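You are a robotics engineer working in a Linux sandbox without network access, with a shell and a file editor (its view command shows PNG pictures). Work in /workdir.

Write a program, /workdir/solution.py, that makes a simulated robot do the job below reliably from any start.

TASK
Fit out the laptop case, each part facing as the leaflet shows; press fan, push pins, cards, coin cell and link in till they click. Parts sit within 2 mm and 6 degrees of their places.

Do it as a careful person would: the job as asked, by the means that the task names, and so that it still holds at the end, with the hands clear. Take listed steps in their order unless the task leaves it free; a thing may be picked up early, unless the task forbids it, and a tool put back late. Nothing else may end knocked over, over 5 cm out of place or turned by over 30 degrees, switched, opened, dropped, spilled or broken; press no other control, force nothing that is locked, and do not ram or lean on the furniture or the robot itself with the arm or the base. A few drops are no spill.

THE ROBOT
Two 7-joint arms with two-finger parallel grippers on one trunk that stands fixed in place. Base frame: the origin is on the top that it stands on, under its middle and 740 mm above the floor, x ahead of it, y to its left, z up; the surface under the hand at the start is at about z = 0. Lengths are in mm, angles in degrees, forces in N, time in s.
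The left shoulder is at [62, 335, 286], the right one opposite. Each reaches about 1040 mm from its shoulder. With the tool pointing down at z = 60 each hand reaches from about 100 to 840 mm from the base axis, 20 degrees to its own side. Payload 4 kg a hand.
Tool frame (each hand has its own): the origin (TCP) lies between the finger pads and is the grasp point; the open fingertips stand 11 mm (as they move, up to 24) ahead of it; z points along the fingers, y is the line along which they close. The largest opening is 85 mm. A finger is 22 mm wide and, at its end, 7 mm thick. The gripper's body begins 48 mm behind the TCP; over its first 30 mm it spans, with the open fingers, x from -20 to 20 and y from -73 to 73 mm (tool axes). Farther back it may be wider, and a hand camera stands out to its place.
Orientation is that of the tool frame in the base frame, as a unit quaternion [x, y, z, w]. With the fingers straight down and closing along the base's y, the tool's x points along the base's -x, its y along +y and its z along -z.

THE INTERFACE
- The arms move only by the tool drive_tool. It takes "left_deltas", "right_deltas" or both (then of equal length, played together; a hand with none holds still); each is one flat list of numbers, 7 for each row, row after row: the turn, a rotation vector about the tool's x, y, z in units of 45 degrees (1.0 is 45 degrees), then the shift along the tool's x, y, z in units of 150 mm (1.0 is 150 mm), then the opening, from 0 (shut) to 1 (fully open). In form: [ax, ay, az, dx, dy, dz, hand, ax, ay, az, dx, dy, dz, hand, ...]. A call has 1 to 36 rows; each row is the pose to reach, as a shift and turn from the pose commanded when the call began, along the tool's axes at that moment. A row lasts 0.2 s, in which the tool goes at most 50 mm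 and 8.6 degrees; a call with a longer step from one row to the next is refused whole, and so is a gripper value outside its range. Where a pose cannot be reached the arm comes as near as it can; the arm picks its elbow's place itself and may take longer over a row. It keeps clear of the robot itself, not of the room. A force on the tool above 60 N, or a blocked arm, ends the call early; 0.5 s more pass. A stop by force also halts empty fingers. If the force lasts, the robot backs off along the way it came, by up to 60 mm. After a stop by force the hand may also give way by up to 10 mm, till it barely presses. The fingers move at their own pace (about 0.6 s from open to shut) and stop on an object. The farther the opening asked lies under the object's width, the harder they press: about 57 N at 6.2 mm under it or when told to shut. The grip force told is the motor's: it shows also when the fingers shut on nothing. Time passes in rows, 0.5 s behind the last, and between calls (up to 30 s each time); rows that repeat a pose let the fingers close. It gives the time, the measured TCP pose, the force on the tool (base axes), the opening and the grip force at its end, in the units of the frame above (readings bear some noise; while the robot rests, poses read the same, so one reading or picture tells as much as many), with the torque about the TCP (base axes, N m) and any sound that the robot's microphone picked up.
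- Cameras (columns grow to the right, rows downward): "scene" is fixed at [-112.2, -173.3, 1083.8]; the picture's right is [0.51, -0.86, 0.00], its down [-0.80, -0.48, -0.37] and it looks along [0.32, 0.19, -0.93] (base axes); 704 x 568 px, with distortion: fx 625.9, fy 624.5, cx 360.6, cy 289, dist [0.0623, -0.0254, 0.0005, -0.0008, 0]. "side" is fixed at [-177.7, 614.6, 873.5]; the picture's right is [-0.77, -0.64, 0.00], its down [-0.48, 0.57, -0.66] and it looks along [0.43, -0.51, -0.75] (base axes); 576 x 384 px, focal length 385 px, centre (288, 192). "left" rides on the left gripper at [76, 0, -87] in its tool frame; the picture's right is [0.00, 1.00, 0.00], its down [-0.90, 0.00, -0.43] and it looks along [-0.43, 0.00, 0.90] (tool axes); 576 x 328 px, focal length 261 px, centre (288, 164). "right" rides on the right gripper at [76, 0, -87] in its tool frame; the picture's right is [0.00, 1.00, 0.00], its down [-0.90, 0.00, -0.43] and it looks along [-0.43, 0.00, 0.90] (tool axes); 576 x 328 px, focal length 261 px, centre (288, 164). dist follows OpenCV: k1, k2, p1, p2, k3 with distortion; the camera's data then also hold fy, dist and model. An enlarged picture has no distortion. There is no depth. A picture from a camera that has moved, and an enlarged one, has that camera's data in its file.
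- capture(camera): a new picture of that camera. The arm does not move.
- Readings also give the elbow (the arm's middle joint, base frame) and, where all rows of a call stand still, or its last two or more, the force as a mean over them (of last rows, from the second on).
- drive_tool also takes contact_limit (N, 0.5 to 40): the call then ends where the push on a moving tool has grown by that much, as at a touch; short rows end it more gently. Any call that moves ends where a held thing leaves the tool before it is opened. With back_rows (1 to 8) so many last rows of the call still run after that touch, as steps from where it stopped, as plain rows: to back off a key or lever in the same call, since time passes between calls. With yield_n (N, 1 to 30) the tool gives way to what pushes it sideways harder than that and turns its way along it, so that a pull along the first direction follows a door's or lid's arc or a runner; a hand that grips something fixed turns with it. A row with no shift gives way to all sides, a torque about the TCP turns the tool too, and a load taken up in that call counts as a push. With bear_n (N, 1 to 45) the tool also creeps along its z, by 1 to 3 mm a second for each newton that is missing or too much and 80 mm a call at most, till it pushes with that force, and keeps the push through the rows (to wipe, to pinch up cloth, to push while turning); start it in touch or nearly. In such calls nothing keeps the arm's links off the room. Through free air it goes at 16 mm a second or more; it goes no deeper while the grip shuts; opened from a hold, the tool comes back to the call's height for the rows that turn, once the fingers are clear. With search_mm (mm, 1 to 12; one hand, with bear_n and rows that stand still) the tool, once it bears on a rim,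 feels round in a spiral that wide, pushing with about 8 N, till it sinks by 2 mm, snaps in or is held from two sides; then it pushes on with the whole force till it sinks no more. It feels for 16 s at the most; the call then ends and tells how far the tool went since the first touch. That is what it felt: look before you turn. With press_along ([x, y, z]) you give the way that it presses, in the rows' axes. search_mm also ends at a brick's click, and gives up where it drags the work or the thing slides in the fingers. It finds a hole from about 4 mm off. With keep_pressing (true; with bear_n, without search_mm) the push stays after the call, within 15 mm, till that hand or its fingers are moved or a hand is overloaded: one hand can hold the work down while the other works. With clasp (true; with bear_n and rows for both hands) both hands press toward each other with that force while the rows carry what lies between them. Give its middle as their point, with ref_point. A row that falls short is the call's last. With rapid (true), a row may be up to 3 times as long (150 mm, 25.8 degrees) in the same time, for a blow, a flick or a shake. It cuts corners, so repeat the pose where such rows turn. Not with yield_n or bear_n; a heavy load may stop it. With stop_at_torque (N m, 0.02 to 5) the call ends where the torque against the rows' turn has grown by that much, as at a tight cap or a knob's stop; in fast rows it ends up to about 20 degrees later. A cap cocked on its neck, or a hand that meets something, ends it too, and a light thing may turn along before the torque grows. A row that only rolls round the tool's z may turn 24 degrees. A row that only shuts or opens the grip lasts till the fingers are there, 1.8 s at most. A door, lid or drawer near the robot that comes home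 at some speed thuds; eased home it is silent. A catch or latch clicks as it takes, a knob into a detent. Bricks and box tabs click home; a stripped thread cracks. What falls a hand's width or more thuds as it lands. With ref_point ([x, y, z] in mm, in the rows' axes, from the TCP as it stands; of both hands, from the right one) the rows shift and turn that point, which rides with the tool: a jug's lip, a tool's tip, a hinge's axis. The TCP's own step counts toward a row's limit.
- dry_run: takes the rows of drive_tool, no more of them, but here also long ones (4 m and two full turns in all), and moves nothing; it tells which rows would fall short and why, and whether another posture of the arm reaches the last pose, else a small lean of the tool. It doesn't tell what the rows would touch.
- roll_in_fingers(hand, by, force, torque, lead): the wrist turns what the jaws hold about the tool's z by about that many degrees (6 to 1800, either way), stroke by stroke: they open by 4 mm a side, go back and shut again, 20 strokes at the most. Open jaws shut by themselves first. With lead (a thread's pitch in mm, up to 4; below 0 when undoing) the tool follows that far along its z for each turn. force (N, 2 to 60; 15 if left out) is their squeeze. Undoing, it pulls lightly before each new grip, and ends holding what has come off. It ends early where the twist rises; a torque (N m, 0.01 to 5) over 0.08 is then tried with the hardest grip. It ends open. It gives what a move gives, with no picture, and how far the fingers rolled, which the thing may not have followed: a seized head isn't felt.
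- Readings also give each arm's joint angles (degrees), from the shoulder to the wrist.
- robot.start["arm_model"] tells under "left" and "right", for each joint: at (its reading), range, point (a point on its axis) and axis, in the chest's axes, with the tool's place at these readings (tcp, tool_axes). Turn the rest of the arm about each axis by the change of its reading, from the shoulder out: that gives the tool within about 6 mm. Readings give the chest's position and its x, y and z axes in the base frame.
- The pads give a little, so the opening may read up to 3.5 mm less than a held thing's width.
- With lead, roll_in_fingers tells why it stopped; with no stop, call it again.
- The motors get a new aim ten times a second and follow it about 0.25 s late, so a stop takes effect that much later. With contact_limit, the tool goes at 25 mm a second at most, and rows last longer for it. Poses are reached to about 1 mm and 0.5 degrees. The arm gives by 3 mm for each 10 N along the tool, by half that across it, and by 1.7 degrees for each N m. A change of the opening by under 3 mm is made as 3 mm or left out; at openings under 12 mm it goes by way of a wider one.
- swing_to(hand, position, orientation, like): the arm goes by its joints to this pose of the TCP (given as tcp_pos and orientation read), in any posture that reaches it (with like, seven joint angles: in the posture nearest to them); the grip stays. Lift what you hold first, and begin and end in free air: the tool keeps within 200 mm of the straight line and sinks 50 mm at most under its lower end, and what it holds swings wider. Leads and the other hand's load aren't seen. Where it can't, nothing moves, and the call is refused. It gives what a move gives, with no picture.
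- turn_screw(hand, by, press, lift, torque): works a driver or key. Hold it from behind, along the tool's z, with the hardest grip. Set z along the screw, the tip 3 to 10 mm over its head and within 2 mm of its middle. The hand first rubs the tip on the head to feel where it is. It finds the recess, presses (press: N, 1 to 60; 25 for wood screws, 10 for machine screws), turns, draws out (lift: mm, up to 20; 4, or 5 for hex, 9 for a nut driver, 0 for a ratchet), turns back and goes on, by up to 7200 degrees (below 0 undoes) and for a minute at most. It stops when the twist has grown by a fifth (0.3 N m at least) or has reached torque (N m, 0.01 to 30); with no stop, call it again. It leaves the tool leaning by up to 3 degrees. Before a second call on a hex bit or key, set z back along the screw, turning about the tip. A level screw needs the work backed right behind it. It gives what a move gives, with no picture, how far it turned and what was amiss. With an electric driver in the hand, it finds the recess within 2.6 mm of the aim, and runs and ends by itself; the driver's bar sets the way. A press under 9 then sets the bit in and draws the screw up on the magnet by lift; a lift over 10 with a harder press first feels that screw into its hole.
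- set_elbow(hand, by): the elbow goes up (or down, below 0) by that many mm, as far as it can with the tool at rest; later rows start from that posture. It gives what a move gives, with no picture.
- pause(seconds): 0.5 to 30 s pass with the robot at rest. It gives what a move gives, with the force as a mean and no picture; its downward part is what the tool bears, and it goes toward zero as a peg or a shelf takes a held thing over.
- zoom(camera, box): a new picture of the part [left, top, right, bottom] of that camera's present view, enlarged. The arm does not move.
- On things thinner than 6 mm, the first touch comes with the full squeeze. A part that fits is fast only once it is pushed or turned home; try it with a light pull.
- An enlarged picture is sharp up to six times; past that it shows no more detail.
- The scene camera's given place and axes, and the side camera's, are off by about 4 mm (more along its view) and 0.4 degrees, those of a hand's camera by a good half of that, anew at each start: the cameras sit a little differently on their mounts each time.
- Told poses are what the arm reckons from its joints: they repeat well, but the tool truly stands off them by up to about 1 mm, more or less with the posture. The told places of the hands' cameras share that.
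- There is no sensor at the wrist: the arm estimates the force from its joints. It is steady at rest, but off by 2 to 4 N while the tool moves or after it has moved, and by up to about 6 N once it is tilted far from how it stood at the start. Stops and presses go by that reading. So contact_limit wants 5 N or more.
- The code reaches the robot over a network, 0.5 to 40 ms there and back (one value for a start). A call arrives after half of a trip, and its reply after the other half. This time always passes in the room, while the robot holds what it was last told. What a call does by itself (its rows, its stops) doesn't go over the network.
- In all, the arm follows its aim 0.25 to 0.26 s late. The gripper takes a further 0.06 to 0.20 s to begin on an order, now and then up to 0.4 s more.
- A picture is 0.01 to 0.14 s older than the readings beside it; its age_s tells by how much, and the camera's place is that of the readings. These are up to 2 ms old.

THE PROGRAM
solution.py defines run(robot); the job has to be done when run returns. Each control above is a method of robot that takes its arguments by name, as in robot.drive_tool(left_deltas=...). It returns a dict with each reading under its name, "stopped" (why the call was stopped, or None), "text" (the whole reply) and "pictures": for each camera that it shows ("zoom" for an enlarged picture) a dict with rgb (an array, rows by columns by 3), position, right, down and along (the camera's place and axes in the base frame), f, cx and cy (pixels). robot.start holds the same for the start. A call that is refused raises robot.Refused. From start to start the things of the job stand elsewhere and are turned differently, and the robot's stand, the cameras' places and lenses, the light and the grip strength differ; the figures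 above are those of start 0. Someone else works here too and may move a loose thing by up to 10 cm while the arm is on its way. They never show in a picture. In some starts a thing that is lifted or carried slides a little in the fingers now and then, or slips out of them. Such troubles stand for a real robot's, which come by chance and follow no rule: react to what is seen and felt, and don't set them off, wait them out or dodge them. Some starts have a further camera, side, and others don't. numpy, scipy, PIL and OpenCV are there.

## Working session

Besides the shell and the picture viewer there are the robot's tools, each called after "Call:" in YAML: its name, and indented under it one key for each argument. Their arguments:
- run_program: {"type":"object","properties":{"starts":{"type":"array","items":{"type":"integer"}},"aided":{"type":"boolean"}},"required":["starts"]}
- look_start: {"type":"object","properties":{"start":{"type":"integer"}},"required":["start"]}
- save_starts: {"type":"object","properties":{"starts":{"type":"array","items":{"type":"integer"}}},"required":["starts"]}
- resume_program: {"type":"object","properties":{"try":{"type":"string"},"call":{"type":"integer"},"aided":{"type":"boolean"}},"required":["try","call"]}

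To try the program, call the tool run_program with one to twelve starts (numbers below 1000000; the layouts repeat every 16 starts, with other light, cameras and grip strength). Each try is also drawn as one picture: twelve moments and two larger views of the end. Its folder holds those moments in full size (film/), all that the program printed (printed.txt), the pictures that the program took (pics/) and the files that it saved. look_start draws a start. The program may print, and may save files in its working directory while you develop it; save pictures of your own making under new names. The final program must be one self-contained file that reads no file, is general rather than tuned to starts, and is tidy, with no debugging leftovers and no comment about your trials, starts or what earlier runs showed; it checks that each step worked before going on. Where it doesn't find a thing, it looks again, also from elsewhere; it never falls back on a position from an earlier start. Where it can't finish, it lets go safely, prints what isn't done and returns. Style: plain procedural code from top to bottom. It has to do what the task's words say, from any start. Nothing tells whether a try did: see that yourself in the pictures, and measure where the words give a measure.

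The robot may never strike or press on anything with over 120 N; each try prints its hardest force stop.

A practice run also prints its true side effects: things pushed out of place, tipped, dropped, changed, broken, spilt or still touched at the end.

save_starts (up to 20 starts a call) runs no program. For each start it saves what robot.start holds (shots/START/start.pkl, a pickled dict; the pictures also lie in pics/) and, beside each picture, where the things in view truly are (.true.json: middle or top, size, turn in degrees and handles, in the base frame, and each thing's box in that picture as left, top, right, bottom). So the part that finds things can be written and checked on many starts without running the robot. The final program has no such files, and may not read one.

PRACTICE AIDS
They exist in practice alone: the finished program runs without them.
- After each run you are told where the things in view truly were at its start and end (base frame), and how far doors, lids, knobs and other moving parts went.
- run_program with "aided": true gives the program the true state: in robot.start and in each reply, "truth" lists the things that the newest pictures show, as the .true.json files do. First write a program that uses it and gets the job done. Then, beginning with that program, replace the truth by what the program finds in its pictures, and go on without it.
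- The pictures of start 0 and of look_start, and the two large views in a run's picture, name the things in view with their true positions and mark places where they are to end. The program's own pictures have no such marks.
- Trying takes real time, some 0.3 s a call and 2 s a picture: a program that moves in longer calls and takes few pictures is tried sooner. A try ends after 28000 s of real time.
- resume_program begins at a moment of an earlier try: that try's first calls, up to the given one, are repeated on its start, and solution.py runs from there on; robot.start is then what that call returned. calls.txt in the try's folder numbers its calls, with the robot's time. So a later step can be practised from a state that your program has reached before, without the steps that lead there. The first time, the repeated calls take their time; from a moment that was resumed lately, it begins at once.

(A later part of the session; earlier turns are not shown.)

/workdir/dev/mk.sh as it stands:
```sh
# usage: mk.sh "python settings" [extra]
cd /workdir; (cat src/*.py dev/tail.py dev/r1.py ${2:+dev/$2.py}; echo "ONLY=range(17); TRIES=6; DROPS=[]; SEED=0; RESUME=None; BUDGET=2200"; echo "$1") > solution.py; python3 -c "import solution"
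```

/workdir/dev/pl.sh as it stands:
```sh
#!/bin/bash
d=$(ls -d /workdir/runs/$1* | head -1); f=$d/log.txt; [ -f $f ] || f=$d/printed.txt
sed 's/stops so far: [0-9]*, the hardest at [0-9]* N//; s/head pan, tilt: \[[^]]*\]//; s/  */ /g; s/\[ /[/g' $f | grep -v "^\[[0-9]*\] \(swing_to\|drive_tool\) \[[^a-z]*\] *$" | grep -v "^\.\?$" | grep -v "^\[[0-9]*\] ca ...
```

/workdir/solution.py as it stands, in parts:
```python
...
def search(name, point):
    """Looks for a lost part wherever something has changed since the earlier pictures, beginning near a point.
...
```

```bash
cd /workdir && cat dev/r2.py; cat dev/r1.py; bash dev/pl.sh 045_start222 220 | tail -40
```

```text
FLIP = {}
_plan_for = plan_for
def plan_for(k, thing):
    S['kk'] = k
    if k not in FLIP: return _plan_for(k, thing)
    name = thing['name']; R = FLIP[k]; rest0 = raised(R, -lowest(name, R)); cands = []
    for way in free_grips(name, thing['T']):
        left = min((l for l, _ in put_poses(name, rest0, way['grip'], way['width'])), default=180)
        cands.append(dict(way, cost=way['cost'] + 2 * toppling(left), left=left))
    ups = list(islice((l for w in ranked(cands) for l in lifts(thing, w)), 6))
    for spot, lift, yaw in product([r[0][:3,3]*(1,1,0) for r in free_spots(name, 45, thing['T'][:3, 3]) if len(r)==8][:40], ups, range(0, 360, 45)):
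        rest = shift(*spot) @ rz(yaw) @ rest0
        for left, T in islice(put_poses(name, rest, lift['grip'], lift['width']), 1):
            if left < 90 and workable(lift['hand'], T, lift['width'], load_of(name, lift['grip']), 15): return dict(lift, rest=rest, left=left)
    say('DROP cannot flip'); FLIP.pop(k); return _plan_for(k, thing)
_lay = lay_down
def lay_down(plan):
    _lay(plan)
    if S['kk'] in FLIP:
        FLIP.pop(S['kk']); thing = S['things'][-1]; forget(thing); say('DROP flipped'); search(thing['name'], plan['rest'][:3, 3]); raise Failed('practice flip')
_fail = [0]
_choose = choose
def choose(k):
    t = S['now']['clock']
    if S.setdefault('t0', {}).setdefault(k, t) < t - STEPTIME: raise Failed('step time is up')
    return _choose(k)
_survey = survey
def survey(jitter=0.0):
    if jitter and S['t0'][S['kk']] < S['now']['clock'] - STEPTIME: raise Failed('step time is up')
    return _survey(jitter)
STEPTIME = 450
_do_step, _set_in, _run, _set_up = do_step, set_in, run, set_up
DROPPED = set()
DROPAT = {}
def set_in(k, seat):
    if DROPAT.get(k):
        x, y, yaw = DROPAT[k].pop(0); load = S['load']; hand = load['hand']
        T = S['case'] @ shift(x, y, 33 - SHAPES[load['name']]['points'][:, 2].min()) @ rz(yaw) @ load['grip']
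        travel(hand, T, load_of(load['name'], load['grip'])); set_fingers(hand, load['width'] + 10)
        say('DROP at', x, y, yaw); raise Failed('practice drop')
    if k in DROPS and k not in DROPPED:
        DROPPED.add(k); load = S['load']; hand = load['hand']; rng = np.random.default_rng(k + SEED + int(abs(S['case'][0, 3]) * 1000))
        B = S['case'] @ seat @ load['grip']
        for _ in range(30):
            f = rng.uniform(0.1, 1.0); way = (tool(hand) - B)[:3, 3] * (1, 1, 0); L = load_of(load['name'], load['grip'])
            T = raised(lifted(hand, shift(*f * way) @ (B if rng.random() < .5 else frame(tool(hand)[:3, :3], B[:3, 3])), L), rng.uniform(0, 12)); v = -unit(way) * rng.uniform(0, 28)
            if workable(hand, T, load['width'], L) and workable(hand, shift(*3 * v) @ T, load['width'], L): break
        travel(hand, T, L); A = aim(hand); g0, g1 = S['grip'][hand], min((load['width'] + 10) / 85, 1)
        rows = [float(x) for j in (1, 2, 3, 3) for d in [gap(A, shift(*j * v) @ A)] for x in (0, 0, 0, *d[:3] / 150, g1)]
        act('drive_tool', **{hand + '_deltas': rows}); S['grip'][hand] = g1; note_aim(hand, shift(*3 * v) @ A); set_fingers(hand, load['width'] + 10)
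        say('DROP at', (inv(S['case']) @ T @ inv(load['grip']))[:3, 3].round()); raise Failed('practice drop')
    return _set_in(k, seat)
def do_step(k, seated=False):
    if k not in ONLY: return True
    if RESUME and k in S['placed'] and not seated: return True
    say('======', k, STEPS[k][0]); dump(f'{k}b' if seated else k); r = _do_step(k, seated)
    if not r: say('GAVE UP', k); tried(lambda: put_away(k), 2)
    return True
def tried(action, times):
    for _ in range(min(times, TRIES)):
        try: action(); return True
        except Failed as e: say('failed:', e)
    return False
def set_up():
    if not RESUME: _set_up(); say('case', pose6(S['case']), 'leaflet', gap(S['case'], S['leaflet']))
_wake = wake
def wake(robot):
    restore(robot, '/workdir/runs/' + RESUME + '.pkl') if RESUME else _wake(robot)
_sf=set_fingers
def set_fingers(hand,width):
    o=opening(hand); _sf(hand,width); S['lastgrip']=(round(width,1),opening(hand),S['now'][hand+'_gripper_force'],force(hand).round(1).tolist()) if width<o else S.get('lastgrip')
_pick=pick
def pick(thing,plan):
    try: _pick(thing,plan)
    except Failed as e: say('pick failed grip',plan['width'],S.get('lastgrip')); raise
WEAK, MISS = {}, {}
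_line_up, _push = line_up, push
def line_up(k, seat):
    goal = _line_up(k, seat)
    if k in MISS:
        d = MISS.pop(k); say('DROP misplace', d); goal = shift(*S['case'][:3, :3] @ d) @ goal
        move(S['load']['hand'], hovering(goal), step=8); lower(S['load']['hand'], goal); let_go(LET_GO); raise Skip()
    return goal
class Skip(Exception): pass
_set_in2 = set_in
def set_in(k, seat):
    S['k'] = k
    try: _set_in2(k, seat)
    except Skip: pass
def push(hand, most):
    if WEAK.get(S.get('k')): WEAK[S['k']] -= 1; say('DROP weak press'); return
    _push(hand, most)
wrap('contest', lambda r, name, s, T, V: norm(gap(T, r[1])) > 2 and say('RIVAL', name, s, '->', r[0], gap(T, r[1]).round(1)))
wrap('to_hole', lambda r,*a: say('hole', r[:2]))
wrap('possible', lambda r,*a: r or say('failed impossible'))
wrap('astray', lambda r: say('astray', r))
def run(robot):
    try: _run(robot)
    except Exception: say(traceback.format_exc()); print(traceback.format_exc()[-500:])
    finish()
[704] locate 37 coin 0.39 [284.3 550.8 22.3] yaw 5 lean 152.3 moved 1 TRUE(102,173,10 yaw -89 tilt 90 z[-2, 22])
[728] locate 39 coin 0.43 [236.6 495.5 18.5] yaw -106 lean 156.9 moved 2 TRUE(102,173,10 yaw -89 tilt 90 z[-2, 22])
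[747] changes 40 0.005
[747] seek coin 0.69(640,-415,1) 0.28(304,616,7) 0.27(276,617,20)
[751] changes 41 0.000
[751] seek coin 0.69(640,-415,1) 0.28(304,616,7) 0.27(276,617,20)
[766] changes 42 0.005
[766] seek coin 0.69(640,-415,1) 0.28(304,616,7) 0.27(276,617,20) 0.43(371,206,21)
[782] changes 43 0.005
[782] seek coin 0.69(640,-415,1) 0.28(304,616,7) 0.27(276,617,20) 0.43(371,206,21) 0.25(360,-54,16)
[788] changes 44 0.000
[788] seek coin 0.69(640,-415,1) 0.28(304,616,7) 0.27(276,617,20) 0.43(371,206,21) 0.25(360,-54,16)
[795] refused left [34.4 0.5 -13.6 86.6 0.5 92.4 -47.4] -> [134. -18. 0. 105. 9. 102. -133.] [274. 95. 413.] [0. 201. 399.] other [-8.7 -16. 0.9 92.2 0.3 103.9 -0.3]
[802] changes 45 0.003
[802] seek coin 0.69(640,-415,1) 0.28(304,616,7) 0.27(276,617,20) 0.43(371,206,21) 0.25(360,-54,16)
[811] changes 46 0.018
[811] seek coin 0.69(640,-415,1) 0.28(304,616,7) 0.27(276,617,20) 0.43(371,206,21) 0.25(360,-54,16) 0.32(464,-30,8)
[814] refused left [-8.2 0.1 8.8 85.3 2.7 86.7 -13. ] -> [-90. -16. 0. 92. -0. 104. 0.] [399. 447. 425.] [60. 520. 456.] other [-8.7 -16. 0.9 92.2 0.3 103.9 -0.3]
[829] changes 47 0.009
[829] seek coin 0.69(640,-415,1) 0.28(304,616,7) 0.27(276,617,20) 0.43(371,206,21) 0.25(360,-54,16) 0.32(464,-30,8) 0.55(251,-171,20) 0.55(315,-125,20) 0.43(433,-170,7)
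[846] RIVAL coin 0.3 -> 0.47 [1.9 -16. 2.1 -6.5 -3.4 0.4]
[846] RIVAL coin 0.39 -> 0.53 [7.3 -6.9 1.1 -10.1 -10. -3.1]
[846] RIVAL coin 0.44 -> 0.53 [9.6 -3. 0.3 -7.6 -8.5 0.1]
[846] RIVAL coin 0.39 -> 0.5 [-0.2 4.6 0. 2.6 1.1 0.2]
[846] locate 49 coin 0.67 [364.1 218.6 14.4] yaw 1 lean 100.2 moved 15 TRUE(102,173,10 yaw -89 tilt 90 z[-2, 22])
[846] failed impossible
[846] two_views FAILED there is no second view
[846] failed: there is no second view
[846] failed: step time is up
[846] failed: step time is up
[846] failed: step time is up
[846] failed: step time is up
[846] failed: step time is up
[846] failed: step time is up
[846] failed: step time is up
[846] failed: step time is up
[846] failed: step time is up
[846] failed: step time is up
[846] failed: step time is up
[846] GAVE UP 12
```

```bash
cd /workdir && bash dev/mk.sh "TRIES=14; BUDGET=1000; STEPTIME=400; ONLY=[12]; FLIP={12:rx(180)}; astray=lambda: []" r2
```

```text
(no output)
```

Call:
run_program:
  starts: [222,221]
  aided: true

```text
start 222: the program ran to its end; ended at 415 s after 195 calls; force stops 0; side effects: none; picture: runs/046_start222/film.png
truly, at the start (base frame, mm): blue touchpad board middle [433.0, -39.0, 15.0], turned -91.0 degrees; long battery pack middle [391.0, 574.0, 16.0], turned -78.0 degrees; laptop speaker middle [180.0, 622.0, 18.0], turned -78.0 degrees; lid hinge middle [239.0, 482.0, 18.0], turned -78.0 degrees; laptop speaker middle [192.0, 568.0, 18.0], turned -78.0 degrees; lid hinge middle [186.0, 470.0, 18.0], turned -78.0 degrees; copper heat sink middle [296.0, 598.0, 16.0], turned -78.0 degrees; green port board middle [408.0, -173.0, 17.0], turned -91.0 degrees; cooling fan middle [321.0, 481.0, 18.0], turned -78.0 degrees;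 push pin middle [210.0, -193.0, 12.0], turned -117.0 degrees; push pin middle [125.0, -37.0, 6.0], turned 20.0 degrees; green memory module middle [364.0, -30.0, 15.0], turned -91.0 degrees; green memory module middle [300.0, -29.0, 15.0], turned 89.0 degrees; red storage card middle [238.0, -35.0, 15.0], turned -91.0 degrees; coin cell middle [312.0, -185.0, 15.0], turned -91.0 degrees; radio card middle [313.0, -123.0, 15.0], turned -91.0 degrees
truly, at the end (base frame, mm): blue touchpad board middle [433.0, -39.0, 15.0], turned -91.0 degrees; long battery pack middle [391.0, 574.0, 16.0], turned -78.0 degrees; laptop speaker middle [180.0, 622.0, 18.0], turned -78.0 degrees; lid hinge middle [239.0, 482.0, 18.0], turned -78.0 degrees; laptop speaker middle [192.0, 568.0, 18.0], turned -78.0 degrees; lid hinge middle [186.0, 470.0, 18.0], turned -78.0 degrees; copper heat sink middle [296.0, 598.0, 16.0], turned -78.0 degrees; green port board middle [408.0, -173.0, 17.0], turned -91.0 degrees; cooling fan middle [321.0, 481.0, 18.0], turned -78.0 degrees; push pin middle [211.0, -194.0, 12.0], turned -27.0 degrees; push pin middle [125.0, -37.0, 6.0], turned 20.0 degrees; green memory module middle [364.0, -30.0, 15.0], turned -91.0 degrees; green memory module middle [300.0, -29.0, 15.0], turned 89.0 degrees; red storage card middle [238.0, -35.0, 15.0], turned -91.0 degrees; coin cell middle [279.0, 262.0, 17.0], turned 0.0 degrees; radio card middle [313.0, -123.0, 15.0], turned -91.0 degrees
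not sure: part 7, the fan, shows in its place, but no click was heard
not sure: part 9, the pin, shows in its place, but no click was heard
not sure: part 10, the pin, shows in its place, but no click was heard
not sure: part 11, the memory, shows in its place, but no click was heard
not sure: part 12, the memory, shows in its place, but no click was heard
not sure: part 14, the storage, shows in its place, but no click was heard
not sure: part 15, the link, shows in its place, but no click was heard
not sure: part 16, the radio, shows in its place, but no click was heard

start 221: the program ran to its end; ended at 242 s after 110 calls; force stops 0; side effects: none; picture: runs/046_start221/film.png
truly, at the start (base frame, mm): blue touchpad board middle [440.0, -468.0, 15.0], turned -90.0 degrees; long battery pack middle [337.0, 125.0, 16.0], turned -95.0 degrees; laptop speaker middle [150.0, 235.0, 18.0], turned -95.0 degrees; lid hinge middle [164.0, 83.0, 18.0], turned -95.0 degrees; laptop speaker middle [145.0, 179.0, 18.0], turned -95.0 degrees; lid hinge middle [110.0, 88.0, 18.0], turned -95.0 degrees; copper heat sink middle [253.0, 177.0, 16.0], turned -95.0 degrees; green port board middle [417.0, -602.0, 17.0], turned -90.0 degrees; cooling fan middle [242.0, 57.0, 18.0], turned -95.0 degrees; push pin middle [121.0, -580.0, 6.0], turned -86.0 degrees; push pin middle [438.0, -713.0, 6.0], turned -7.0 degrees; green memory module middle [371.0, -460.0, 15.0], turned -90.0 degrees; green memory module middle [307.0, -460.0, 15.0], turned 90.0 degrees; red storage card middle [245.0, -466.0, 15.0], turned -90.0 degrees; coin cell middle [321.0, -616.0, 15.0], turned -90.0 degrees; radio card middle [321.0, -554.0, 15.0], turned -90.0 degrees
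truly, at the end (base frame, mm): blue touchpad board middle [440.0, -468.0, 15.0], turned -90.0 degrees; long battery pack middle [337.0, 125.0, 16.0], turned -95.0 degrees; laptop speaker middle [150.0, 235.0, 18.0], turned -95.0 degrees; lid hinge middle [164.0, 83.0, 18.0], turned -95.0 degrees; laptop speaker middle [145.0, 179.0, 18.0], turned -95.0 degrees; lid hinge middle [110.0, 88.0, 18.0], turned -95.0 degrees; copper heat sink middle [253.0, 177.0, 16.0], turned -95.0 degrees; green port board middle [417.0, -602.0, 17.0], turned -90.0 degrees; cooling fan middle [242.0, 57.0, 18.0], turned -95.0 degrees; push pin middle [121.0, -580.0, 6.0], turned -86.0 degrees; push pin middle [438.0, -713.0, 6.0], turned -7.0 degrees; green memory module middle [371.0, -460.0, 15.0], turned -90.0 degrees; green memory module middle [307.0, -460.0, 15.0], turned 90.0 degrees; red storage card middle [245.0, -466.0, 15.0], turned -90.0 degrees; coin cell middle [279.0, -138.0, 17.0], turned -102.0 degrees; radio card middle [321.0, -554.0, 15.0], turned -90.0 degrees
not sure: part 7, the fan, shows in its place, but no click was heard
not sure: part 9, the pin, shows in its place, but no click was heard
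not sure: part 10, the pin, shows in its place, but no click was heard
not sure: part 11, the memory, shows in its place, but no click was heard
not sure: part 12, the memory, shows in its place, but no click was heard
not sure: part 14, the storage, shows in its place, but no click was heard
not sure: part 15, the link, shows in its place, but no click was heard
not sure: part 16, the radio, shows in its place, but no click was heard
```

```bash
cd /workdir && bash dev/pl.sh 046_start222 200 | sed -n '/======/,$p' | cut -c1-200 | head -50; echo; bash dev/pl.sh 046_start221 200 | sed -n '/======/,$p' | head -20
```

```text
[135] ====== 12 coin
[185] locate 2 coin 0.91 [312.6 -185.5 14.4] yaw -90 lean 0.7 moved 1 TRUE(312,-185,15 yaw -91 tilt 0 z[13, 16])
[194] locate 4 coin 0.96 [312.6 -186.2 14.3] yaw -90 lean 0.2 moved 1 TRUE(312,-185,15 yaw -91 tilt 0 z[13, 16])
[194] PLAN right tilt 36 cost 44.69 (7, 0, np.False_) rise 0.0 spread 8.0 ('stage', array([87., 102.]), 84)
[198] lower short 0.18 lat [0.09 0.15] F [0.4, 0.8, 0.4] False
[201] picked 20.1 25.0
[215] lower short 0.51 lat [0.37 0.44] F [0.7, 1.0, 5.3] False
[225] lower short -0.5 lat [0.2 0.14] F [1.5, 1.5, 2.5] False
[229] STROKE right [75.52 102.43 36.35] [30. -0. -0.] 60
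[229] DROP flipped
[252] changes 5 0.008
[252] seek coin 0.63(637,-410,15) 0.69(89,105,7)
[252] failed: practice flip
[280] RIVAL coin 0.74 -> 0.82 [-0.1 0.1 0.4 3.4 0.1 -0.8]
[280] locate 7 coin 0.83 [89.3 105.9 5. ] yaw -43 lean 172.3 moved 1 TRUE(89,105,2 yaw 15 tilt 180 z[0, 3])
[291] locate 9 coin 0.72 [88.6 105.1 5. ] yaw 48 lean 169.5 moved 1 TRUE(89,105,2 yaw 15 tilt 180 z[0, 3])
[291] PLAN right tilt 36 cost 56.37 (7, 0, np.False_) rise 1.23 spread 8.0 ('stage', array([111., 174.]), 84)
[295] lower short 0.49 lat [0.5 0.23] F [-0.8, 0.6, 3.6] False
[298] picked 19.2 23.6
[314] lower short -0.07 lat [0.05 0.28] F [1.4, 2.3, 2.3] False
[324] lower short 0.13 lat [0.17 -0.02] F [1.7, 1.4, 2.5] False
[328] STROKE right [99.52 174.43 36.35] [30. 0. -0.] 60
[344] locate 11 coin 0.87 [113.1 174.7 1.5] yaw 75 lean 0.7 moved 2 TRUE(113,175,2 yaw -15 tilt 0 z[0, 3])
[352] locate 13 coin 0.7 [113.1 175. 1.5] yaw 74 lean 9.6 moved 1 TRUE(113,175,2 yaw -15 tilt 0 z[0, 3])
[352] PLAN right tilt 3 cost 2.72 (1, 0) rise 0.54 spread 8.0 
[359] lower short 0.9 lat [-0.28 0.02] F [-1.4, -2.4, 3.9] False
[361] drive_tool [104.05 177.34 31.71] [-2.0, -1.0, -0.2] stopped in row 2 (right hand): the held thing left the tool; the commanded pose is now the measured one
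[361] pick failed grip 19.8 (17.3, 19.5, 16.7, [0.4, -0.7, 3.0])
[361] failed: the part was not lifted
[371] locate 15 coin 0.72 [112.9 174.5 1.6] yaw 77 lean 1.3 moved 0 TRUE(113,174,2 yaw -13 tilt 0 z[0, 3])
[371] PLAN right tilt 0 cost 4.71 (2, 0) rise 1.6 spread 8.0 
[376] lower short 0.43 lat [-0.44 0.35] F [-0.9, -1.1, 1.1] False
[380] picked 19.2 21.3
[384] inhand 16 coin [-0.08 -0.06 0.24 -0.03 0.39 -0.05] [0.98]
[387] lower short -0.27 lat [-0.23 -0.12] F [-1.4, -0.7, 0.1] False
[396] CHECK 20 [0.32 1.26 0.4 ] [1. 0.94] TRUE(279,262,18 yaw 0 tilt 0 z[17, 20])
[402] lower short 0.85 lat [-0.17 0.46] F [-0.4, -0.2, 1.9] False
[407] drive_tool [279.09 262.44 43.1 ] [-2.2, -1.8, 12.6] heard: snap
[410] press right True [-1 -1 6]@[0.4 1.2 0.4] [-1 -1 8]@[0.5 1.1 0.2] [-2 -1 11]@[0.4 1.1 0.1] [-2 -2 13]@[-0.1 0.7 -0.7]SNAP

[134] ====== 12 coin
[167] refused right [-2.1 0.5 -8.6 99. 1.5 71.7 -8.6] -> [51. -17. 0. 129. 11. 61. -56.] [419. -295. 349.] [231. -200. 269.] other [-9.2 -16. 0.8 92. 0.2 103.9 0.2]
[172] DROP cannot flip
[196] locate 2 coin 0.89 [321.3 -616.4 14.5] yaw -90 lean 2.1 moved 1 TRUE(321,-616,15 yaw -90 tilt 0 z[13, 16])
[196] PLAN right tilt 0 cost 1.53 (1, 0) rise 0.0 spread 8.0 
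[200] lower short 0.18 lat [-0.14 0.37] F [0.5, 0.4, 3.0] False
[203] picked 20.1 15.9
[211] inhand 3 coin [0.03 -0.04 -0.14 0.63 -0.05 -0.55] [0.88]
[213] lower short -0.03 lat [0.4 -0.22] F [0.8, 0.7, 2.3] False
[222] CHECK 7 [0.39 1.35 1.05] [0.98 0.93] TRUE(279,-138,18 yaw -102 tilt 0 z[17, 20])
[227] lower short 1.03 lat [0.31 0.09] F [0.9, 1.2, 5.1] False
[230] drive_tool [279.78 -138.2 42.74] [0.8, 0.5, 13.9] heard: snap
[232] press right True [1 1 5]@[0.3 0.1 1. ] [0 1 11]@[0.6 0.2 0.8] [1 0 14]@[0.5 -0. -0.3]SNAP
[238] refused right [-30.8 -2.5 15.2 106.6 0.1 75.7 -13.9] -> [-90. -16. 0. 92. -0. 104. -0.] [263. -539. 321.] [60. -520. 456.] other [-9.2 -16. 0.8 92. 0.2 103.9 0.2]
```

```bash
cd /workdir && cat src/*.py > solution.py && python3 -c "import solution" && python3 - <<'EOF'
import ast, re
src = open('solution.py').read()
tree = ast.parse(src)
defs = [n.name for n in tree.body if isinstance(n, (ast.FunctionDef, ast.ClassDef))]
for n in tree.body:
    if isinstance(n, ast.Assign):
        for t in n.targets:
            defs += [x.id for x in ast.walk(t) if isinstance(x, ast.Name)]
    if isinstance(n, (ast.Import, ast.ImportFrom)):
        defs += [(a.asname or a.name) for a in n.names]
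names = [x.id for x in ast.walk(tree) if isinstance(x, ast.Name) and isinstance(x.ctx, ast.Load)]
print('unused', [d for d in defs if d not in names])
print('dups', {d for d in defs if defs.count(d) > 1})
# unused args/locals
for f in ast.walk(tree):
    if isinstance(f, ast.FunctionDef):
        loads = {x.id for x in ast.walk(f) if isinstance(x, ast.Name) and isinstance(x.ctx, ast.Load)}
        stores = {x.id for x in ast.walk(f) if isinstance(x, ast.Name) and isinstance(x.ctx, ast.Store)} | {a.arg for a in f.args.args}
        un = stores - loads - {'_'}
        if un: print(f.name, un)
print('long', [(i + 1, len(l)) for i, l in enumerate(src.split('\n')) if len(l) > 145])
print([l for l in src.split('\n') if re.search(r'\b(trial|start \d|debug|truth|practice|open\()', l)])
print(len(src.split('\n')))
EOF
python3 -m pyflakes solution.py 2>&1 | head; grep -n "print(" solution.py
```

```text
unused ['run']
dups set()
long [(1128, 148), (1289, 148), (1417, 146)]
[]
2240
python3.13: No module named pyflakes
2173:            print('trying again:', failure)
2235:        print(f'not done: part {k + 1}, the {STEPS[k][0]}')
2237:        print(f'not sure: part {k + 1}, the {STEPS[k][0]}, shows in its place, but no click was heard')
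2239:        print('all parts are in')
```

```bash
cd /workdir && cat src/b_shapes.py src/d_see.py
```

```text
# ---------------------------------------------------------------- models

def solid(points, colour, crisp=True):
    """A convex body with its planes and edges. Only a crisp body shows edges inside its outline."""
    points = np.asarray(points, float)
    hull = ConvexHull(points)
    planes, face = np.unique(hull.equations.round(4) + 0.0, axis=0, return_inverse=True)
    edges = []
    for i, (corners, neighbours) in enumerate(zip(hull.simplices, hull.neighbors)):
        for k, j in enumerate(neighbours):
            if i < j and face[i] != face[j]:
                one, other = planes[face[i], :3], planes[face[j], :3]
                edges.append([*points[np.delete(corners, k)].ravel(), *one, *other, crisp and one @ other < 0.75])
    return dict(points=points, planes=planes, edges=np.array(edges), colour=colour)


def oblong(x, y, w, d):
    return np.array([(-w, -d), (w, -d), (w, d), (-w, d)]) / 2 + (x, y)


def circle(x, y, r, n=24):
    a = np.arange(n) * 2 * np.pi / n
    return np.c_[np.cos(a), np.sin(a)] * r * (1 + 3.3 / n ** 2) + (x, y)


def rounded(w, d, radii):
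    """An oblong with its corners rounded, counterclockwise from the upper right one."""
    corners = []
    for k, (corner, r) in enumerate(zip(((1, 1), (-1, 1), (-1, -1), (1, -1)), radii)):
        a = np.radians(90 * k + np.linspace(0, 90, 5))
        corners.append(np.multiply(corner, (w / 2 - r, d / 2 - r)) + r * np.c_[np.cos(a), np.sin(a)])
    return np.vstack(corners)


def level(outline, z):
    return np.c_[outline, np.full(len(outline), z)]


def prism(outline, z0, z1, colour):
    return solid(np.r_[level(outline, z0), level(outline, z1)], colour)


def level_rings(rings, n):
    return np.vstack([level(circle(0, 0, r, n), z) for r, z in rings])


def lathed(x, y, rings, colour, n=24):
    return solid(level_rings(rings, n) + (x, y, 0), colour, False)


def box(x, y, w, d, z0, z1, colour, bevel=0.0):
    if not bevel:
        return prism(oblong(x, y, w, d), z0, z1, colour)
    b = 2 * bevel
    rings = [(w - b, d - b, z) for z in (z0, z1)]
    rings += [(w - u, d - v, z) for u, v in ((0, b), (b, 0)) for z in (z0 + bevel, z1 - bevel)]
    return solid(np.vstack([level(oblong(x, y, u, v), z) for u, v, z in rings]), colour, False)


def mark(outline, z, colour, up=1):
    """A print on a level face that looks up (1) or down (-1)."""
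    points, normals = level(outline, z), np.tile((0, 0, up, 0, 0, up, 1), (len(outline), 1))
    return dict(prism(outline, z - 0.2 * up, z + 0.01 * up, colour), edges=np.c_[points, np.roll(points, 1, 0), normals])


def holes(places, r, thickness):
    """The rims of holes through a plate that lies on the level 0."""
    return [mark(circle(x, y, r), z, 'hole', up) for x, y in places for z, up in ((thickness, 1), (0, -1))]


def lug(x, y, facing, length, z0, z1, colour):
    """A chamfered guide whose inner face is at (x, y) and looks along the given angle."""
    side = [(0, z0), (-2, z0), (-2, z1), (-1.2, z1), (0, z1 - 1.6)]
    points = [(u, v, z) for u, z in side for v in (-length / 2, length / 2)]
    return solid(apply(shift(x, y, 0) @ rz(facing), points), colour)


def corner_lugs(x, y, w, d, play, inset, length, z0, z1, colour):
    lugs = []
    for u in (-1, 1):
        for v in (-1, 1):
            lugs.append(lug(x + u * (w / 2 + play), y + v * (d / 2 - inset), 90 + 90 * u, length, z0, z1, colour))
            lugs.append(lug(x + u * (w / 2 - inset), y + v * (d / 2 + play), -90 * v, length, z0, z1, colour))
    return lugs


def peg(x, y, top):
    return lathed(x, y, ((1.6, FLOOR), (1.6, top - 2), (0.6, top)), 'dark', 12)


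def model(solids):
    joined = {key: np.vstack([s[key] for s in solids]) for key in ('points', 'planes', 'edges')}
    return dict(joined, solids=solids, first=np.cumsum([0] + [len(s['planes']) for s in solids[:-1]]))


FLOOR, BOARD = 11.0, 13.5


def case_solids():
    """The case in its jig: x to the right and y upward as in the leaflet, z from the bench."""
    s = [box(0, 0.7, 347, 238.6, 0, 8, 'orange'), box(0, 1, 316, 210, 8, FLOOR, 'grey'), box(0, 36, 176, 126, FLOOR, BOARD, 'dark')]
    for y in (75, 29):
        s += [mark(oblong(18, y, 65.8, 27.8), 15.3, 'dark'), box(18, y + 17.25, 55.7, 3.5, BOARD, 15.8, 'white')]
        s += corner_lugs(18, y, 68, 30, 0.25, 3, 5.1, BOARD, 18.1, 'white')
    s += [mark(oblong(8, -11, 77.8, 19.8), 15.3, 'dark'), box(50.45, -11, 4, 10, BOARD, 15.8, 'white')]
    s += corner_lugs(8, -11, 80, 22, 0.25, 3, 5.1, BOARD, 18.1, 'white')
    s += [prism(circle(-62, -5, 9.5), BOARD, 15.5, 'white')]
    s += [box(-58, 61, 23.9, 23.9, BOARD, 16.85, 'green'), mark(oblong(-58, 61, 12.1, 10.1), 16.95, 'metal')]
    s += [box(81.5, 9, 12, 12, 14.7, 16.5, 'white'), lug(73.7, 9, 0, 8.1, 14.7, 19.3, 'white')]
    s += [box(125, y, 39.7, d, FLOOR, 12.7, 'grey') for y, d in ((65, 7.7), (25, 19.6), (-7, 7.7))]
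    s += [peg(110, y, 19.1) for y in (65, -7)]
    s += corner_lugs(-124.05, 19, 52, 52, 0.4, 4.5, 8, FLOOR, 16, 'grey')
    s += corner_lugs(0, -65, 84, 40, 0.35, 3.5, 6, FLOOR, 13.45, 'grey')
    for u in (-1, 1):
        s += [prism(circle(-58, 61 + 23 * u, 5.05), BOARD, 17, 'yellow'), mark(circle(-58, 61 + 23 * u, 2.3), 17, 'dark')]
        s += [lug(-58, 61 + 30.35 * u, -90 * u, 10.1, BOARD, 20.05, 'white')]
        s += [lug(79.5, 9 + 7.3 * u, -90 * u, 6.1, 14.7, 19.3, 'white'), lug(-140.05, 61 + 8.5 * u, -90 * u, 8, FLOOR, 16, 'grey')]
        s += [peg(u * x, y, 18.7) for x, y in ((135, 88.5), (109, 88.5), (134, -37), (134, -93))]
        s += [box(72 * u, -65, 11.7, 39.7, FLOOR, 14.3, 'grey'), lug(98.5 * u, -81, 90 + 90 * u, 14, FLOOR, 19, 'grey')]
        s += [box(158 * u, 1, 4, 208, 8, 20, 'dark', 0.6), box(0, 0.85 + 105.35 * u, 320.2, 4, 8, 20, 'dark', 0.6)]
        for v in (-1, 1):
            s += [lug(-62 + 7.25 * u, -5 + 7.25 * v, heading((-u, -v)), 5, BOARD, 17.8, 'white')]
            s += [lug(-58 + 16.35 * u, 61 + 25 * v, 90 + 90 * u, 6.1, BOARD, 20.05, 'white')]
            s += [lug(84 * u, -65 + 27.5 * v, -90 * v, 14, FLOOR, 19, 'grey')]
            s += [box(165 * u, 0.8 + 94.2 * v, 6.55, 26.1, 8, 15.05, 'white'), box(146.5 * u, 0.8 + 113.2 * v, 26.1, 6.55, 8, 15.05, 'white')]
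    return s


def port_solids():
    s = [box(0, 0, 44, 84, 0, 1.6, 'green'), box(-7, 11.2, 19.9, 27.9, 1.6, 3.7, 'dark'), box(-7, 28.5, 10, 3.5, 1.6, 4.1, 'white')]
    s += corner_lugs(-7, 11.2, 22, 30, 0.3, 3, 5.1, 1.6, 6.55, 'white')
    s += [box(-14.5, -20, 12, 12, 1.6, 3.8, 'white'), lug(-6.7, -20, 180, 8.1, 1.6, 6.6, 'white')]
    s += [lug(-12.5, -20 + 7.3 * v, -90 * v, 6.1, 1.6, 6.6, 'white') for v in (-1, 1)]
    s += [box(16.2, y, 11.9, 13.8, 1.6, 7.4, 'metal') for y in (-26.4, 0, 26.4)]
    return s + holes([(-15, -36), (-15, 36)], 2.05, 1.6)


SHAPES = {name: model(solids) for name, solids in dict(
    case=case_solids(),
    port=port_solids(),
    leaflet=[solid(apply(rx(59.3), box(0, 149, 424, 298, -2, 0, 'white')['points']), 'white', False)],
    stand=[lathed(0, 0, ((44, 0), (44, 70)), 'dark', 12), box(-25, 0, 190, 54, 70, 95, 'dark')]
    + [lathed(55, y, ((44, 0), (44, 280)), 'white', 12) for y in (-330, 330)],
    speaker=[box(0, 0, 21.9, 44, 0, 8.9, 'black', 1.2), mark(oblong(0, 0, 14.1, 28.1), 9.1, 'metal'),
             mark(oblong(0, 0, 8, 20), 9.12, 'black')]
    + [prism(circle(0, y, 6.2), 0, 4, 'blue') for y in (-28, 28)] + holes([(0, -28), (0, 28)], 2, 4),
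    hinge=[box(0, 2.45, 39.6, 15.7, 0, 2, 'metal', 0.3), box(0, 1.2, 13.9, 13.1, 2, 8.6, 'metal'),
           solid([(x, y, z) for x in (-19.9, 19.9) for y, z in circle(9.85, 5, 3.5)], 'dark')]
    + holes([(-13, 0), (13, 0)], 2.35, 2),
    touchpad=[box(0, 0, 84, 40, 0, 1.6, 'blue'), box(0, 0, 6, 24, 1.6, 3.4, 'white')]
    + [box(x, 0, 14.1, 14.1, 1.6, 2.9, 'dark') for x in (-18, 18)],
    fan=[prism(rounded(52, 52, (1, 1, 5, 5)), 0, 8.8, 'black'), mark(oblong(0, 23.45, 50, 5), 9, 'yellow'),
         mark(circle(0, -2.05, 7.85), 9.1, 'metal')],
    sink=[box(0, 0, 31.6, 59.8, 0, 2, 'metal', 0.3), mark(oblong(0, 0, 26.1, 26.1), 2.1, 'orange'),
          box(-40.1, 0, 104.1, 10, 2.4, 5.7, 'orange', 0.8), box(-66, 0, 51.7, 15.8, -5.9, 2.4, 'orange')]
    + holes([(0, -23), (0, 23)], 2.8, 2),
    pin=[solid(apply(ry(90), level_rings(((5.5, 0), (5.5, 7.2), (4.7, 8)), 24)), 'metal'),
         solid(apply(ry(90), level_rings(((2, 0), (2, -4.2), (1, -5.6)), 16)), 'metal', False)],
    memory=[box(0, 0, 68, 30, 0, 1.6, 'green'), mark(oblong(-0.2, 13.35, 65.3, 3.2), 1.6, 'yellow')]
    + [box(x, -1.95, 12, 16, 1.6, 4.1, 'dark') for x in (-24, -8, 8, 24)],
    coin=[lathed(0, 0, ((9.6, 0), (9.9, 0.3), (9.9, 2.9), (9.6, 3.2)), 'metal', 32),
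          mark(oblong(0, 0, 8, 1.7), 3.2, 'dark'), mark(oblong(0, 0, 1.7, 8), 3.2, 'dark')],
    storage=[box(0, 0, 80.1, 22, 0, 1.6, 'red'), mark(oblong(38.2, 0.2, 3.5, 19.2), 1.6, 'yellow'),
             box(20, 0, 14, 14, 1.6, 3.9, 'dark'), box(-13.55, 0, 38.1, 15.1, 1.6, 4.1, 'white'),
             mark(oblong(0, 0, 80.1, 22), 0, 'crimson', -1)],
    link=[box(0, 0, 44, 13.9, 0, 3.3, 'orange')] + [box(x, 0, 12, 11.9, 3.3, 5.6, 'black') for x in (-14.5, 14.5)],
    radio=[box(0, 0, 22.1, 30, 0, 1.6, 'blue'), mark(oblong(-0.2, 13.35, 19.3, 3.2), 1.6, 'yellow'),
           box(0, -2.85, 19, 21, 1.6, 4.1, 'metal')],
    battery=[box(0, 0, 195.9, 53.6, 0, 6, 'black', 0.6), box(107, 17.4, 5.6, 9.7, 1.4, 5, 'white'),
             mark(oblong(64.1, 18.4, 60, 15.9), 6.3, 'black')]
    + [mark(oblong(x, -7.3, 87.6, 38.4), 6, 'metal') for x in (-51.05, 51.05)]).items()}


def tip_z(width):
    """How far the fingertips stand ahead of the TCP at this opening."""
    return np.sqrt(57.49 ** 2 - (width / 2 - 5.7) ** 2) - 33.0


def finger_solids(width):
    """In the tool's frame: the two layers of each finger's pad, and last the two links that carry them."""
    outline = rounded(22, 37.5, (6, 6, 0.5, 0.5)) + (0, tip_z(width) - 18.75)
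    layers = [(s * (width / 2 + a), s * (width / 2 + b)) for a, b in ((0, 1.55), (1.55, 6.6)) for s in (-1, 1)]
    pads = [solid([(x, y, z) for x, z in outline for y in ys], 'dark') for ys in layers]
    return pads + [box(0, s * (width / 2 + 15), 30, 34, -70, tip_z(width) - 33, 'dark') for s in (-1, 1)]


def crossings(shape, points, eye):
    """For each point and each body: where the line from the point (0) to the eye (1) enters and leaves it."""
    planes = shape['planes'].astype(np.float32)
    at_point = np.float32(points) @ planes[:, :3].T + planes[:, 3] + 0.06
    slope = np.float32(eye - points) @ planes[:, :3].T
    t = -at_point / np.where(np.abs(slope) < 1e-6, 1e-6, slope)
    enter = np.maximum.reduceat(np.where(slope < -1e-6, t, 0), shape['first'], axis=1).clip(0)
    leave = np.minimum.reduceat(np.where(slope < -1e-6, 1, t), shape['first'], axis=1)
    return enter, leave


def hidden(shape, T, points, eye):
    enter, leave = crossings(shape, apply(inv(T), points), apply(inv(T), eye))
    return (enter < leave).any(1)


def distances(shape, T, points):
    """How far each point is from a shape at the least; below 0 inside it."""
    beyond = apply(inv(T), points) @ shape['planes'][:, :3].T + shape['planes'][:, 3]
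    return np.maximum.reduceat(beyond, shape['first'], axis=1).min(1)


# ---------------------------------------------------------------- pictures and fitting

def project(view, P):
    c = (P - view['T'][:3, 3]) @ view['T'][:3, :3]
    return c[..., :2] / np.maximum(c[..., 2:], 1) * view['f'] + view['c']


def inside(view, uv, margin=3):
    return ((uv > margin) & (uv < np.array(view['rgb'].shape[1::-1]) - 1 - margin)).all(-1)


def sample(image, uv):
    uv = np.float32(uv)
    return cv2.remap(image, uv[..., 0], uv[..., 1], cv2.INTER_LINEAR, borderMode=cv2.BORDER_REPLICATE)


def in_case():
    """The case and what has been put in: (shape, pose in the case's frame)."""
    return [(SHAPES['case'], np.eye(4))] + [(SHAPES[STEPS[k][0]], T) for k, T in S['placed'].items()]


def scenery():
    """What is known to stand about and may hide things: (shape, pose)."""
    leaflet = [] if S['leaflet'] is None else [(SHAPES['leaflet'], S['leaflet'])]
    return leaflet + ([] if S['case'] is None else [(shape, S['case'] @ T) for shape, T in in_case()])


def make_view(hand, picture):
    camera = frame(Rotation.from_matrix(np.c_[picture['right'], picture['down'], picture['along']]).as_matrix(), picture['position'])
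    at, rgb = camera @ inv(CAMERA), cv2.GaussianBlur(np.float32(picture['rgb']), (0, 0), 0.8)
    S['bias'][hand] = at[:3, 3] - S['now'][hand + '_tcp_pos']
    trim_aim(hand)
    return dict(T=camera @ S['fix'][hand], f=picture['f'], c=np.array([picture['cx'], picture['cy']]) - 0.5, hand=hand, tool=at,
                rgb=rgb, changed=np.ones(rgb.shape[:2], np.float32), grain=max(0.75 * np.median(np.abs(rgb[::3, 2:] - rgb[::3, :-2])), 0.3),
                blockers=[(model(finger_solids(opening(hand))), at)] + scenery())


def zoom(hand, middle, half_width):
    half = np.clip(half_width, 48, 288) * np.array([1, 164 / 288])
    middle = np.clip(middle, half, (576, 328) - half)
    box_ = [float(v) for v in (*(middle - half), *(middle + half))]
    return make_view(hand, act('zoom', camera=hand, box=box_)['pictures']['zoom'])


def look(hand, points, margin=8.0):
    """The most enlarged picture that holds these points, with a margin in mm."""
    camera = dict(T=tool(hand) @ CAMERA @ S['fix'][hand], f=261.4, c=np.array([288, 164]))
    uv = np.clip(project(camera, points), 0, (576, 328))
    half = np.ptp(uv, axis=0) / 2 + margin * camera['f'] / norm(points.mean(0) - camera['T'][:3, 3])
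    return zoom(hand, (uv.min(0) + uv.max(0)) / 2, max(half[0], half[1] * 288 / 164))


def edge_points(shape, eye, spacing):
    """Points on those edges of a shape that show toward the eye, and the edges' directions, in the shape's frame."""
    e = shape['edges']
    to_eye = eye - e[:, :3]
    one, other = (e[:, 6:9] * to_eye).sum(1) > 0, (e[:, 9:12] * to_eye).sum(1) > 0
    shown = np.flatnonzero((one != other) | (one & other & (e[:, 12] > 0)))
    along = e[shown, 3:6] - e[shown, :3]
    length = norm(np.cross(along, unit(to_eye[shown])), axis=1) + 1e-9
    ends = np.cumsum(length)
    at = np.arange(spacing / 2, ends[-1], spacing)
    k = np.searchsorted(ends, at)
    return e[shown[k], 3:6] - along[k] * ((ends[k] - at) / length[k])[:, None], unit(along[k])


def seen_points(shape, T, view, most=900):
    eye = view['T'][:3, 3]
    spacing = 4 * max(norm(apply(T, shape['points'].mean(0)) - eye), 100) / view['f']
    points, along = edge_points(shape, apply(inv(T), eye), spacing)
    keep = np.flatnonzero(inside(view, project(view, apply(T, points)), 6))
    keep = keep[np.linspace(0, len(keep) - 1, min(len(keep), most)).astype(int)]
    for other, pose in [(shape, T)] + [b for b in view['blockers'] if b[0] is not shape]:
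        keep = keep[~hidden(other, pose, apply(T, points[keep]), eye)] if len(keep) else keep
    return points[keep], along[keep]


def find_edges(view, P, along, reach):
    """Looks across each projected edge for the likeliest step in colour: normals, offsets in pixels and weights."""
    uv = project(view, P)
    tangent = unit(project(view, P + 0.1 * along) - uv)
    normal = tangent[:, ::-1] * (1, -1)
    t = np.arange(-np.ceil(2.5 * reach) - 2, np.ceil(2.5 * reach) + 2.1, 0.5)
    across = uv[:, None] + t[:, None] * normal[:, None]
    profile = sum(sample(view['rgb'], across + side * tangent[:, None]) for side in (-2, 0, 2)) / 3
    step = norm(profile[:, 4:] - profile[:, :-4], axis=2) / 3.46
    mid, t = step[:, 1:-1], t[3:-3]
    strength = mid ** 2 / (mid ** 2 + (3 * view['grain'] + 0.5) ** 2) * (mid / (mid + 10)) ** 0.3
    strength *= (mid >= step[:, :-2]) & (mid > step[:, 2:])
    k, rows = (strength * np.exp(-0.5 * (t / reach) ** 2)).argmax(1), np.arange(len(P))
    a, b, c = step[rows, k], step[rows, k + 1], step[rows, k + 2]
    offset = t[k] + 0.25 * np.clip((c - a) / np.maximum(2 * b - a - c, 1e-6), -1, 1)
    return normal, offset, strength[rows, k] * inside(view, uv)


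def borne_out(offset, weight, scale):
    """How well each edge point is confirmed, from 0 to 1; scale is in pixels to the mm."""
    return np.minimum(weight / 0.5, 1) * (np.abs(offset) < max(1.0, 0.3 * scale))


def least_share(shape, T, view):
    """The share of a shape's edges that a picture bears out, for the direction in which it is least."""
    points, along = seen_points(shape, T, view)
    if len(points) < 12:
        return 0.0
    normal, offset, weight = find_edges(view, apply(T, points), along @ T[:3, :3].T, 1.0)
    facing = (circle(0, 0, 1)[:12] @ normal.T) ** 2
    return (facing @ borne_out(offset, weight, view['f'] / norm(T[:3, 3] - view['T'][:3, 3])) / (facing.sum(1) + 1e-3)).min()


def pixel_rates(view, P, normal):
    """How far each point's picture moves along its normal for a shift of the point by 1 mm along x, y and z."""
    R = view['T'][:3, :3]
    c = (P - view['T'][:3, 3]) @ R
    return (np.c_[normal, -(normal * c[:, :2]).sum(1) / c[:, 2]] * view['f'] / c[:, 2:]) @ R.T


def fit(shape, T, views, spread, reach=1.5, prior=None):
    """Refines a shape's pose until its edges lie on the pictures' edges.

    spread: how far it may stray from the prior (3 shifts, 3 turns); reach: the first search width in mm.
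    Gives the pose and the share of its edges that each picture bears out."""
    prior = T if prior is None else prior
    stiffness = 1 / np.asarray(spread, float) ** 2
    for n, width in enumerate(np.r_[reach, reach, np.geomspace(reach, 0.15, 6), 0.15]):
        if n % 3 == 0:
            samples = [seen_points(shape, T, view) for view in views]
        H, g, shares = np.diag(stiffness), stiffness * gap(T, prior), []
        for view, (points, along) in zip(views, samples):
            if len(points) < 12:
                shares.append(0.0)
                continue
            P = apply(T, points)
            scale = view['f'] / norm(P.mean(0) - view['T'][:3, 3])
            pixels = max(width * scale, 1.0)
            normal, offset, weight = find_edges(view, P, along @ T[:3, :3].T, pixels)
            shares.append(float(borne_out(offset, weight, scale).mean()))
            rate = pixel_rates(view, P, normal) @ T[:3, :3]
            J = np.c_[rate, np.radians(np.cross(points, rate))]
            weight = weight / (1 + (offset / pixels) ** 2) ** 2
            weight = weight * min(1.0, 20 / (weight.sum() + 1e-9)) / max(0.7, 0.2 * scale) ** 2
            H, g = H + J.T @ (J * weight[:, None]), g + J.T @ (weight * offset)
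        T = T @ nudge(np.linalg.solve(H, g))
    return T, np.array(shares)
```

```bash
cd /workdir && awk 'length>142{print FILENAME": "FNR": "$0}' src/*.py
```

```text
src/e_find.py: 139:     slants = [rx(slant) @ rz(way) for slant in (20, 45, 68, 90, 112, 135, 160) for way in range(0, period, 45 if abs(slant - 90) > 40 else 90)]
src/e_find.py: 232:         fits = [fit(SHAPES[name], slid(T @ slant, view, z - lowest(name, T @ slant)), [view], spread, 2) for z in (0, PAD) for slant in slants]
src/f_plan.py: 51:             found.append(dict(cost=cost + abs(tilt) / 8 + abs(slide) / 5, grip=G, width=width, spare=spare, true=True, kind=(n, round(slide / 16))))
src/f_plan.py: 89:             area, moment = (cv2.filter2D(0.4 * weight * (sides[0] > -999), -1, np.float32(pad), anchor=(30, len(pad) - 1)) for weight in (1, x))
src/f_plan.py: 212:     blocked = P[np.any([ground_under(thing, P) > z] + [distances(shape, pose, P) < 0 for shape, pose in neighbours(thing) + scenery()[:1]], axis=0)]
src/f_plan.py: 340:                         found.append(dict(lift, cost=10 + lift['cost'] + later + stretch(lift['hand'], T) + toppling(left), rest=rest, left=left))
```

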